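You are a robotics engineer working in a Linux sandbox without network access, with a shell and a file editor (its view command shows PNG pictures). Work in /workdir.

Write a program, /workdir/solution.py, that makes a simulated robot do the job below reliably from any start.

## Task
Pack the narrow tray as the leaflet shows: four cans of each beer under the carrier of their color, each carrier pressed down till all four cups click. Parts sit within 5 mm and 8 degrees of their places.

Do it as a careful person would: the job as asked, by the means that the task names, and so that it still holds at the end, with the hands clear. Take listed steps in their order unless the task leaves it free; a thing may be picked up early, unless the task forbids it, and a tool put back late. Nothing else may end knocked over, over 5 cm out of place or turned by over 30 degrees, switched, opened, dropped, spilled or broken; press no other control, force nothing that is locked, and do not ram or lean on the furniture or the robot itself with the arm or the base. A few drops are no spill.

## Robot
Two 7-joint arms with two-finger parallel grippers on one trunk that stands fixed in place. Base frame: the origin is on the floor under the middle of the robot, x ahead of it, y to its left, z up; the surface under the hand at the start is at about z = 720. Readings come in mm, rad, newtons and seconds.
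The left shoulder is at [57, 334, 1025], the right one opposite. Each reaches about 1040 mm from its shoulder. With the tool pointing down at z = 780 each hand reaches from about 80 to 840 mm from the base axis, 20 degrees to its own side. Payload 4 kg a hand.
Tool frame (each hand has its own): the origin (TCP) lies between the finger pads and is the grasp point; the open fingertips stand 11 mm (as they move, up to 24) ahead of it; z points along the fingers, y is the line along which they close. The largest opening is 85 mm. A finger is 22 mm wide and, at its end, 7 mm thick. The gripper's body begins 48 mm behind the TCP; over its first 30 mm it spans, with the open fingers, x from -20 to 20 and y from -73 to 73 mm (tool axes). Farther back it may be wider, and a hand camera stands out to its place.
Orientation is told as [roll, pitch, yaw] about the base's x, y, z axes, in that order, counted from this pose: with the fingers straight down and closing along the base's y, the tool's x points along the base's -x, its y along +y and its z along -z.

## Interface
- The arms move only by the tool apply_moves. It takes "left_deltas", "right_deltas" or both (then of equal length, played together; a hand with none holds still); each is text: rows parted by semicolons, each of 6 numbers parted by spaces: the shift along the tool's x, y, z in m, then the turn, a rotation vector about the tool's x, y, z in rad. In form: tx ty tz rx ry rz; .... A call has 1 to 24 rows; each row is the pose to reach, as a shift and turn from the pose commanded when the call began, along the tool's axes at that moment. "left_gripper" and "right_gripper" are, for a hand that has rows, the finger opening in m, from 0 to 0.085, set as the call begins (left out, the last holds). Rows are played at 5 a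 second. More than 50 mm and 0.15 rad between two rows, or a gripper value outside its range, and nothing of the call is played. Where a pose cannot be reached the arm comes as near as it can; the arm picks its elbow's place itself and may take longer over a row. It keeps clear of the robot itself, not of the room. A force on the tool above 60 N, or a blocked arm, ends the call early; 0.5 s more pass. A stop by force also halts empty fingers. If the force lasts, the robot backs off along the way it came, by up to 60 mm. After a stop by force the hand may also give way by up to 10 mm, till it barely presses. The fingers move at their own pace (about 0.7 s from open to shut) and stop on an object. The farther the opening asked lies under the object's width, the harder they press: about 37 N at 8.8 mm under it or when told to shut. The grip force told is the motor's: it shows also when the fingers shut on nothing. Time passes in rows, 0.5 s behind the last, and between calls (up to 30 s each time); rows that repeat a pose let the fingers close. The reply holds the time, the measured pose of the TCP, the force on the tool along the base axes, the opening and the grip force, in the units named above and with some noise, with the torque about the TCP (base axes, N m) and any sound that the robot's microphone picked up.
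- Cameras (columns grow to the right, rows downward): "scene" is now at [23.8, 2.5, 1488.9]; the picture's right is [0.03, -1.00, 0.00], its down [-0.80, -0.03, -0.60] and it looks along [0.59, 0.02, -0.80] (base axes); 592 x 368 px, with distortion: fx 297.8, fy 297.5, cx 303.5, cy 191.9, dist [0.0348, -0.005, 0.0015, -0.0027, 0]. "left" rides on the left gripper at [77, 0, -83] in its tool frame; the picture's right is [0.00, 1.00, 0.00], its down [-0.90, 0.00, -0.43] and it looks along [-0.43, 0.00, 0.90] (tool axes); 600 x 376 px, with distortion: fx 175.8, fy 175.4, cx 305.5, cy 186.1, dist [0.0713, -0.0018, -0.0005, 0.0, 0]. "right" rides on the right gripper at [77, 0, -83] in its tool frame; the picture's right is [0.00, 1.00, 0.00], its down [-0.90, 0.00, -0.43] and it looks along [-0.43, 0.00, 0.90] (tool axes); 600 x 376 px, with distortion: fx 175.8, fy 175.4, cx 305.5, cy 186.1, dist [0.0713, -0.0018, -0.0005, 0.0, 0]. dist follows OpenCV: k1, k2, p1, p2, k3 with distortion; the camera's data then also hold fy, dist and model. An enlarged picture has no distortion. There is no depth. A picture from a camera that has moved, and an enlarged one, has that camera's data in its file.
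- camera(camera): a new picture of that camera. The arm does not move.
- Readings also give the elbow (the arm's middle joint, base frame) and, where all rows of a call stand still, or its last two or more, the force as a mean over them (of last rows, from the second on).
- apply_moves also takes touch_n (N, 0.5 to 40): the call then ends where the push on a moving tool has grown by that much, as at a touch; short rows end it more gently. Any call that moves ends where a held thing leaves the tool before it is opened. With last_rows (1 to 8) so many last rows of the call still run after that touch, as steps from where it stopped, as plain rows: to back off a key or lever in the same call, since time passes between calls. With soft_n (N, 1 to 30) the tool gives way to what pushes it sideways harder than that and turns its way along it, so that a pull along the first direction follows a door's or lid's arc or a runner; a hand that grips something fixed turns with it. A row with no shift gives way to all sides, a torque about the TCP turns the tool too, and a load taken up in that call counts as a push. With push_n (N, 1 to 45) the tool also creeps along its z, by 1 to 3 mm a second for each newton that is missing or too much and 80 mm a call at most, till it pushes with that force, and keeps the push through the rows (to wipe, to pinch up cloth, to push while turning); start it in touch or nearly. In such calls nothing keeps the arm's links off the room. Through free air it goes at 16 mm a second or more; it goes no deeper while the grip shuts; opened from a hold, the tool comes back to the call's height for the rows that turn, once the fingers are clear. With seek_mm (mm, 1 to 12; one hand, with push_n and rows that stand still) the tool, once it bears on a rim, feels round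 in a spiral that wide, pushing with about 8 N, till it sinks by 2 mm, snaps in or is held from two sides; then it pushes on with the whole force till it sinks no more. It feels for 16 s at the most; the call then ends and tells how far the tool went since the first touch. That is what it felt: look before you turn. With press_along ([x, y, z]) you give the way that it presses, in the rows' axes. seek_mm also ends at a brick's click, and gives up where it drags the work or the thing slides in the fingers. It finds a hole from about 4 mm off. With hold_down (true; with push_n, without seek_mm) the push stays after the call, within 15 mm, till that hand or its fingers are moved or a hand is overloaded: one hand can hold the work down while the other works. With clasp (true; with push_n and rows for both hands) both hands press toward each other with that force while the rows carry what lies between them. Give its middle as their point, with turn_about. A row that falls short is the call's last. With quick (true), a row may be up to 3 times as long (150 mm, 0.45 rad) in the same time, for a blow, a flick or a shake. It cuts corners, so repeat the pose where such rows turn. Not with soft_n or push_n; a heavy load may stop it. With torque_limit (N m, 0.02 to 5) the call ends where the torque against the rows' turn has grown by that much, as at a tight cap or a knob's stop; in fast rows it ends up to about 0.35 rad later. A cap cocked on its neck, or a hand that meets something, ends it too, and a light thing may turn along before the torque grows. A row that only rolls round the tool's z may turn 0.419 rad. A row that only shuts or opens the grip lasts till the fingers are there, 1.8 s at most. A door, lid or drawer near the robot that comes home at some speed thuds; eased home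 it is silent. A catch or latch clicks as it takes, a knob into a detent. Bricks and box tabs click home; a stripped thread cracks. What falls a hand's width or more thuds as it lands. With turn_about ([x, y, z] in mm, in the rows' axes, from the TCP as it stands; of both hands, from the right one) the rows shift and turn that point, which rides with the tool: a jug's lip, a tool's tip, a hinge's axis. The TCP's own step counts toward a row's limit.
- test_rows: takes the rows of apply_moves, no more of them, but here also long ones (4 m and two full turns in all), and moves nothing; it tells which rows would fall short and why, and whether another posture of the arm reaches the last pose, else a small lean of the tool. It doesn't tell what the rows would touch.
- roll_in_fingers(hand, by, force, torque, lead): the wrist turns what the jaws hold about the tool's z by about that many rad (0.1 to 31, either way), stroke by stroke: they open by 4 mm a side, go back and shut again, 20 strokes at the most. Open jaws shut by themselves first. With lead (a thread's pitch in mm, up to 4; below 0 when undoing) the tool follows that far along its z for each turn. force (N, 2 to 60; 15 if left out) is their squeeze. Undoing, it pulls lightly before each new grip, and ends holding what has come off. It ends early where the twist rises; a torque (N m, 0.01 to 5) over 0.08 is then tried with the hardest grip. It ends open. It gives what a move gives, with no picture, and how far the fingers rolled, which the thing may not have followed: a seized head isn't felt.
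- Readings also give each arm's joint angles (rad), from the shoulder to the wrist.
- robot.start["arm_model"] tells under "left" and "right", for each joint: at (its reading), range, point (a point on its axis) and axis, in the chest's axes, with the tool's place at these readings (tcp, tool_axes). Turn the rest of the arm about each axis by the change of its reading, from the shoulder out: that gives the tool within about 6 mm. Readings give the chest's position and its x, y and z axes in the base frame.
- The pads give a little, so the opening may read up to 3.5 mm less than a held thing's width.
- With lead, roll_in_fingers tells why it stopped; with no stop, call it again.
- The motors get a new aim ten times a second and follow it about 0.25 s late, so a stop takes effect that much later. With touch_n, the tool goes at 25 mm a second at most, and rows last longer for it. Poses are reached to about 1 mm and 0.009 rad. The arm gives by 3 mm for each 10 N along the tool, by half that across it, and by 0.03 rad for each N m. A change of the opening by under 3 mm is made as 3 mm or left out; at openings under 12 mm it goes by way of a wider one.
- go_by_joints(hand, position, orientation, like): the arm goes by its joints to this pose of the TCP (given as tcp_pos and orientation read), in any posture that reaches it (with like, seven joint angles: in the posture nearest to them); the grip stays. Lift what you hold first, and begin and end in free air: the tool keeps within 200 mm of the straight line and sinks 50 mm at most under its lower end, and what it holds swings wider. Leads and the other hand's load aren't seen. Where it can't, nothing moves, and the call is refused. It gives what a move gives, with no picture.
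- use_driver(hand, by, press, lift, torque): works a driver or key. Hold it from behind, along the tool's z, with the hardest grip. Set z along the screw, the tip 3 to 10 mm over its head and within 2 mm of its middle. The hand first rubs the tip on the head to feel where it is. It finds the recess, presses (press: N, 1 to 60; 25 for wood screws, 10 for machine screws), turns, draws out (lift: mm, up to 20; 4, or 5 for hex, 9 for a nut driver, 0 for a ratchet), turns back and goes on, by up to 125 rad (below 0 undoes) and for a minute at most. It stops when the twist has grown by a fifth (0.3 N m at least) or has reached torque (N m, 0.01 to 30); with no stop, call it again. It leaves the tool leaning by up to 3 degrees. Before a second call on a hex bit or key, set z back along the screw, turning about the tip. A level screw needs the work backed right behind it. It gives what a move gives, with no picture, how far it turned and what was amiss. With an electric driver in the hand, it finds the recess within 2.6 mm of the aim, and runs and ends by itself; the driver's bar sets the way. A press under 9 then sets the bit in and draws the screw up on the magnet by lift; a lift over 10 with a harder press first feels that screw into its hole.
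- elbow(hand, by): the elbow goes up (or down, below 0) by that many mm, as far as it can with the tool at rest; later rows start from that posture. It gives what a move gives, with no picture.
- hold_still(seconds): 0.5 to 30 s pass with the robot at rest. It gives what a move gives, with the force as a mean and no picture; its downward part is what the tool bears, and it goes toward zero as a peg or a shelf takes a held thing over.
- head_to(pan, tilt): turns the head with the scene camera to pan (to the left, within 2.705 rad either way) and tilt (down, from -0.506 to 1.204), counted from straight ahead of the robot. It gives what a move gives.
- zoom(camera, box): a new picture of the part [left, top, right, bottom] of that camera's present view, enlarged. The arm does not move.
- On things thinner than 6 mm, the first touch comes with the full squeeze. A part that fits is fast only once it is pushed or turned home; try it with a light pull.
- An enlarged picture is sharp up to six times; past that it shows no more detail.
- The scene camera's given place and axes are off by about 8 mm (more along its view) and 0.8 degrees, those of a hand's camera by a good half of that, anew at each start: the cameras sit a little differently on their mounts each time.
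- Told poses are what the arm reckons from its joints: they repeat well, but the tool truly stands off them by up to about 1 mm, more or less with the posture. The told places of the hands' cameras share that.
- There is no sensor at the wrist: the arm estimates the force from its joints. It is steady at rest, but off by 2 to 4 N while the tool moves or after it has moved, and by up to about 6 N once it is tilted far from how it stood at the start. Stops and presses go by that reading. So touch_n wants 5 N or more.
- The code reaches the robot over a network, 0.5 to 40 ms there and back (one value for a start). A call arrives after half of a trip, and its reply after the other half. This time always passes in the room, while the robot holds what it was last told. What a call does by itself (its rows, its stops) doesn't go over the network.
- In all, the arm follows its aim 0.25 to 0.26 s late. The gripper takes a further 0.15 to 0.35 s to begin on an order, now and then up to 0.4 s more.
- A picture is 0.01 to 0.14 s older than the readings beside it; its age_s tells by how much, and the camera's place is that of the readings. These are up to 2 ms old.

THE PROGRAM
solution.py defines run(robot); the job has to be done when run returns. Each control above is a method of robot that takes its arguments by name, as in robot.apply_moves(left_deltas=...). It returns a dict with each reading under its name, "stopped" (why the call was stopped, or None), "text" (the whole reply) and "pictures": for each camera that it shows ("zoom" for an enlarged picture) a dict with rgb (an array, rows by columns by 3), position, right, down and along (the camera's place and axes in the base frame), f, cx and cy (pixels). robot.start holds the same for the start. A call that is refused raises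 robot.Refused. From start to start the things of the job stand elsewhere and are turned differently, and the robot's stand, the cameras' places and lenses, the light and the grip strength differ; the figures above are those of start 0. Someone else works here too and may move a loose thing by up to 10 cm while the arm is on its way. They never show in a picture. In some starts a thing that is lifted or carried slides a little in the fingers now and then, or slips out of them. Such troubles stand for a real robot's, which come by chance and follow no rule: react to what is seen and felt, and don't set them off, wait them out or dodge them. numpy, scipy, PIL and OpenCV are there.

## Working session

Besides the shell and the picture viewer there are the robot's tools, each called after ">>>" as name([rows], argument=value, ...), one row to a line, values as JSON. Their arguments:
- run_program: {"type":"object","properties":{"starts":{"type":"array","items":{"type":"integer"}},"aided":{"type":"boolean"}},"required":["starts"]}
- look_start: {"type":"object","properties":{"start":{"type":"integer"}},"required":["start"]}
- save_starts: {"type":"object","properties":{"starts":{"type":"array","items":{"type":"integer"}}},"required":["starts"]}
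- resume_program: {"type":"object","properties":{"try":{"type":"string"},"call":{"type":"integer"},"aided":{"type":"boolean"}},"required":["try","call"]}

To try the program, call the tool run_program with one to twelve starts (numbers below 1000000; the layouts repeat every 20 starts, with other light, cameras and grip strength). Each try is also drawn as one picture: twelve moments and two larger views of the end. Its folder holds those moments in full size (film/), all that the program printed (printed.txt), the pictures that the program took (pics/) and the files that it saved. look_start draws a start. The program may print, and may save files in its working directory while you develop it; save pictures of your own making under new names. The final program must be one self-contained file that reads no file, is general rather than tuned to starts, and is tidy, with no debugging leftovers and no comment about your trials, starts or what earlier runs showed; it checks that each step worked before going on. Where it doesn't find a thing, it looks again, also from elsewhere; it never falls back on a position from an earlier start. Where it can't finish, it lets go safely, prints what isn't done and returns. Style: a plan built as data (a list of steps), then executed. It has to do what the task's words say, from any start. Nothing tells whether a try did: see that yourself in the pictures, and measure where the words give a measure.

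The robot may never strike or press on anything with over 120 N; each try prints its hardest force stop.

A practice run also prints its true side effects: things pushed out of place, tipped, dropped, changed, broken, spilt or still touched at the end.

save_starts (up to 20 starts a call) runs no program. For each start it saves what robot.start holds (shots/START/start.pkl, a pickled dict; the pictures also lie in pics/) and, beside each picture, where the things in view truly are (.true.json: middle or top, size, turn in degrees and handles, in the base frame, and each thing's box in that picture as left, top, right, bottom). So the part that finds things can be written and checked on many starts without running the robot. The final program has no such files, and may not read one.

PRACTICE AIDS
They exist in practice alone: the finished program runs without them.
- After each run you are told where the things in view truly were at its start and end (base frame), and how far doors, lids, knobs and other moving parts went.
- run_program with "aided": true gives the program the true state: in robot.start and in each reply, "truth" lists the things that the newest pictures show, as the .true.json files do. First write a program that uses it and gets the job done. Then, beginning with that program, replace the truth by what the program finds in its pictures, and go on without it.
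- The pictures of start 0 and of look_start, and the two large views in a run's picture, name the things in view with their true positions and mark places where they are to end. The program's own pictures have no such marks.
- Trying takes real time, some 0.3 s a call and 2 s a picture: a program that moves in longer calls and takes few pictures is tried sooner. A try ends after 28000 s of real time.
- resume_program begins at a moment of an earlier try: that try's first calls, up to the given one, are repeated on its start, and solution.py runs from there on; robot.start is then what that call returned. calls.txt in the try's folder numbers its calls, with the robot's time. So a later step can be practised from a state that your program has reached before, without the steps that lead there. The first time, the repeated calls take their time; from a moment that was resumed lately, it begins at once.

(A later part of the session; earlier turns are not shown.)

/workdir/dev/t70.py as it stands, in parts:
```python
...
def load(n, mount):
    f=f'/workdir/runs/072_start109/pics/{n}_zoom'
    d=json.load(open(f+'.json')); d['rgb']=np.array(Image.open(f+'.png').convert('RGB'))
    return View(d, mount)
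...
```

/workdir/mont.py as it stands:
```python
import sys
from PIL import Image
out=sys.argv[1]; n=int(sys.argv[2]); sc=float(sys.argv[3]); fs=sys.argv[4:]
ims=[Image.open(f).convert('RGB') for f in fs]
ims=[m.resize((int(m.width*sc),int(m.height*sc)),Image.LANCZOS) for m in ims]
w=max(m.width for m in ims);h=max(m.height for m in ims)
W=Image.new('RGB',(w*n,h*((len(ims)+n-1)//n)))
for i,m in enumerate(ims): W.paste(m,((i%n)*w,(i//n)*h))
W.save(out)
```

View /workdir/runs/075_start127/film.png

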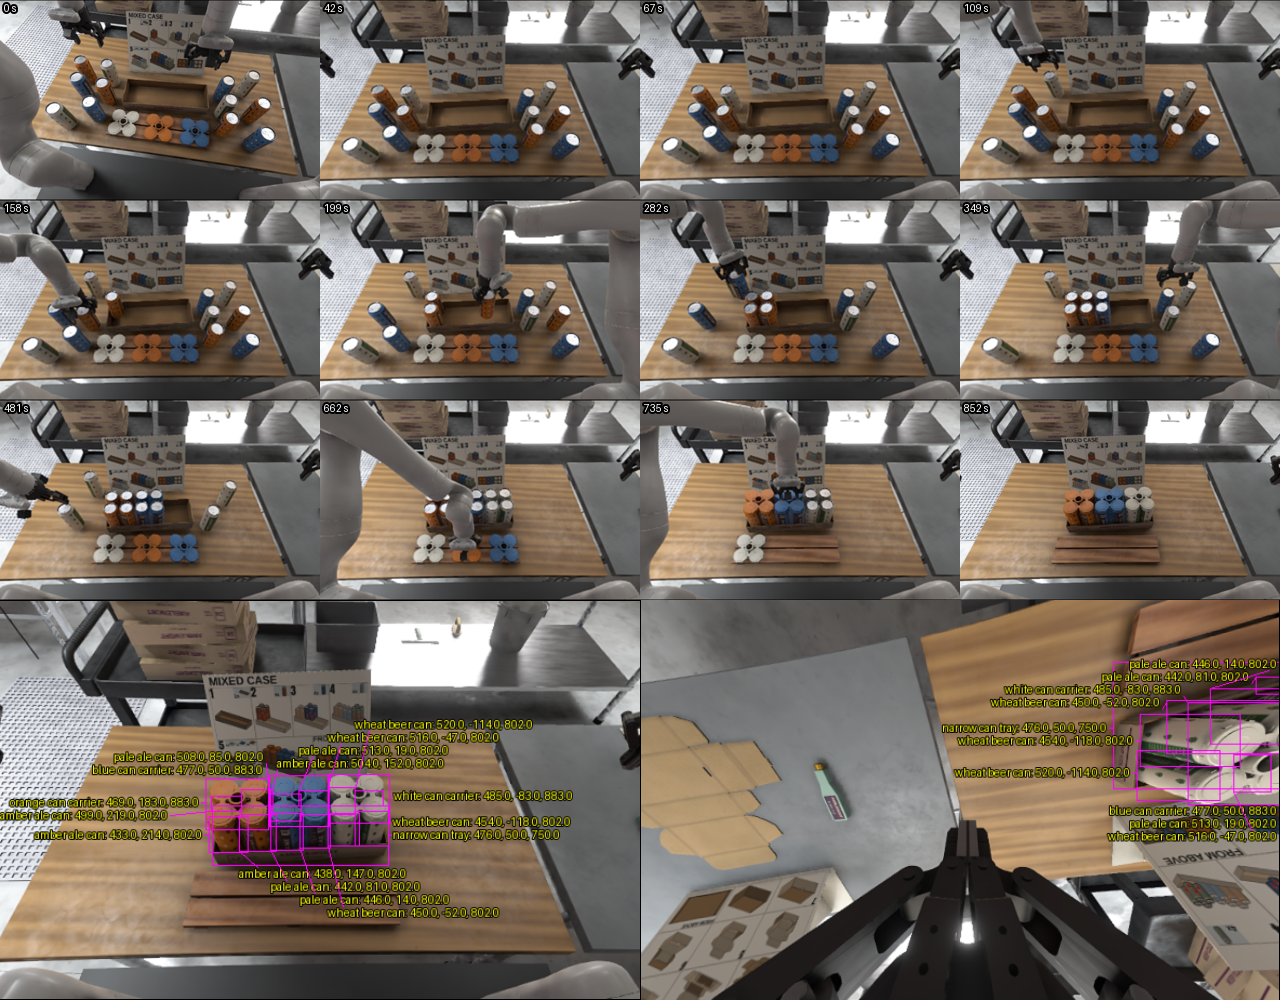

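```bash
cd /workdir; ls runs/075_start127/pics | grep png | awk '$0>="385" && $0<="440"' | tr '\n' ' '; P=runs/075_start127/pics; python3 mont.py /tmp/m.png 3 0.9 $P/390_zoom.png $P/397_zoom.png $P/401_zoom.png $P/415_zoom.png $P/439_zoom.png $P/443_zoom.png
python3 - <<'EOF'
import glob, json
# tries in which a whole-table search followed a slip
for r in sorted(glob.glob('/workdir/runs/075_start*')+glob.glob('/workdir/runs/077_start*')):
    n=open(r+'/printed.txt').read().count('left the tool')
    if not n: continue
    js=[(f.split('/')[-1][:3],json.load(open(f))) for f in sorted(glob.glob(r+'/pics/*.json'))]
    hand=[(k,j) for k,j in js if j['position'][2]<1400 and int(k)>75]
    print(r[-12:], n, len(js), "hand pictures", len(hand), "level-ish:", [k for k,j in hand if j['along'][2]>-0.5])
EOF
```

```text
389_zoom.png 390_zoom.png 396_zoom.png 397_zoom.png 398_zoom.png 399_zoom.png 400_zoom.png 401_zoom.png 402_zoom.png 403_zoom.png 404_zoom.png 407_zoom.png 412_zoom.png 415_zoom.png 418_zoom.png 424_zoom.png 438_zoom.png 439_zoom.png 075_start121 1 154 hand pictures 43 level-ish: []
075_start123 1 154 hand pictures 44 level-ish: []
075_start125 1 154 hand pictures 43 level-ish: []
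075_start127 1 178 hand pictures 51 level-ish: []
077_start130 1 154 hand pictures 43 level-ish: []
077_start133 1 154 hand pictures 43 level-ish: []
077_start135 2 160 hand pictures 45 level-ish: []
077_start136 1 156 hand pictures 43 level-ish: []
077_start138 2 160 hand pictures 45 level-ish: []
```

View /tmp/m.png

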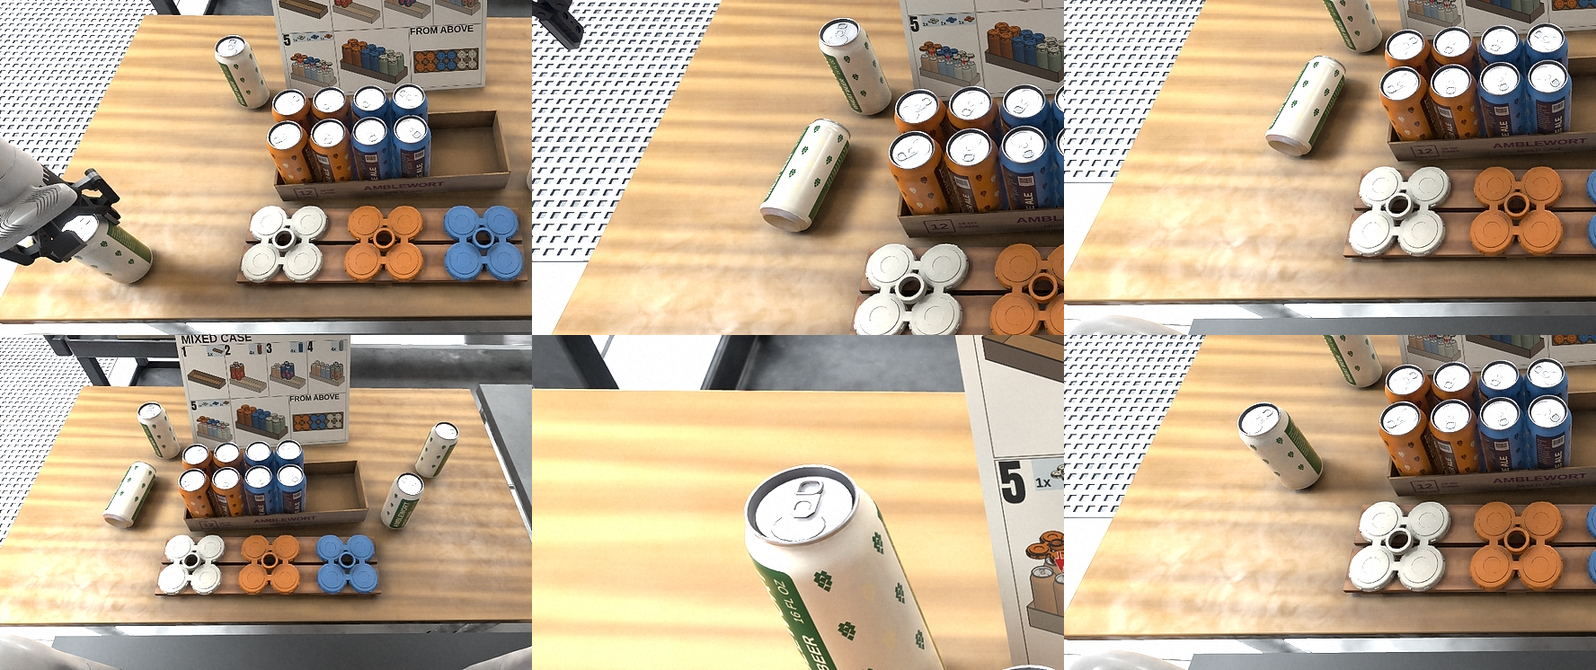

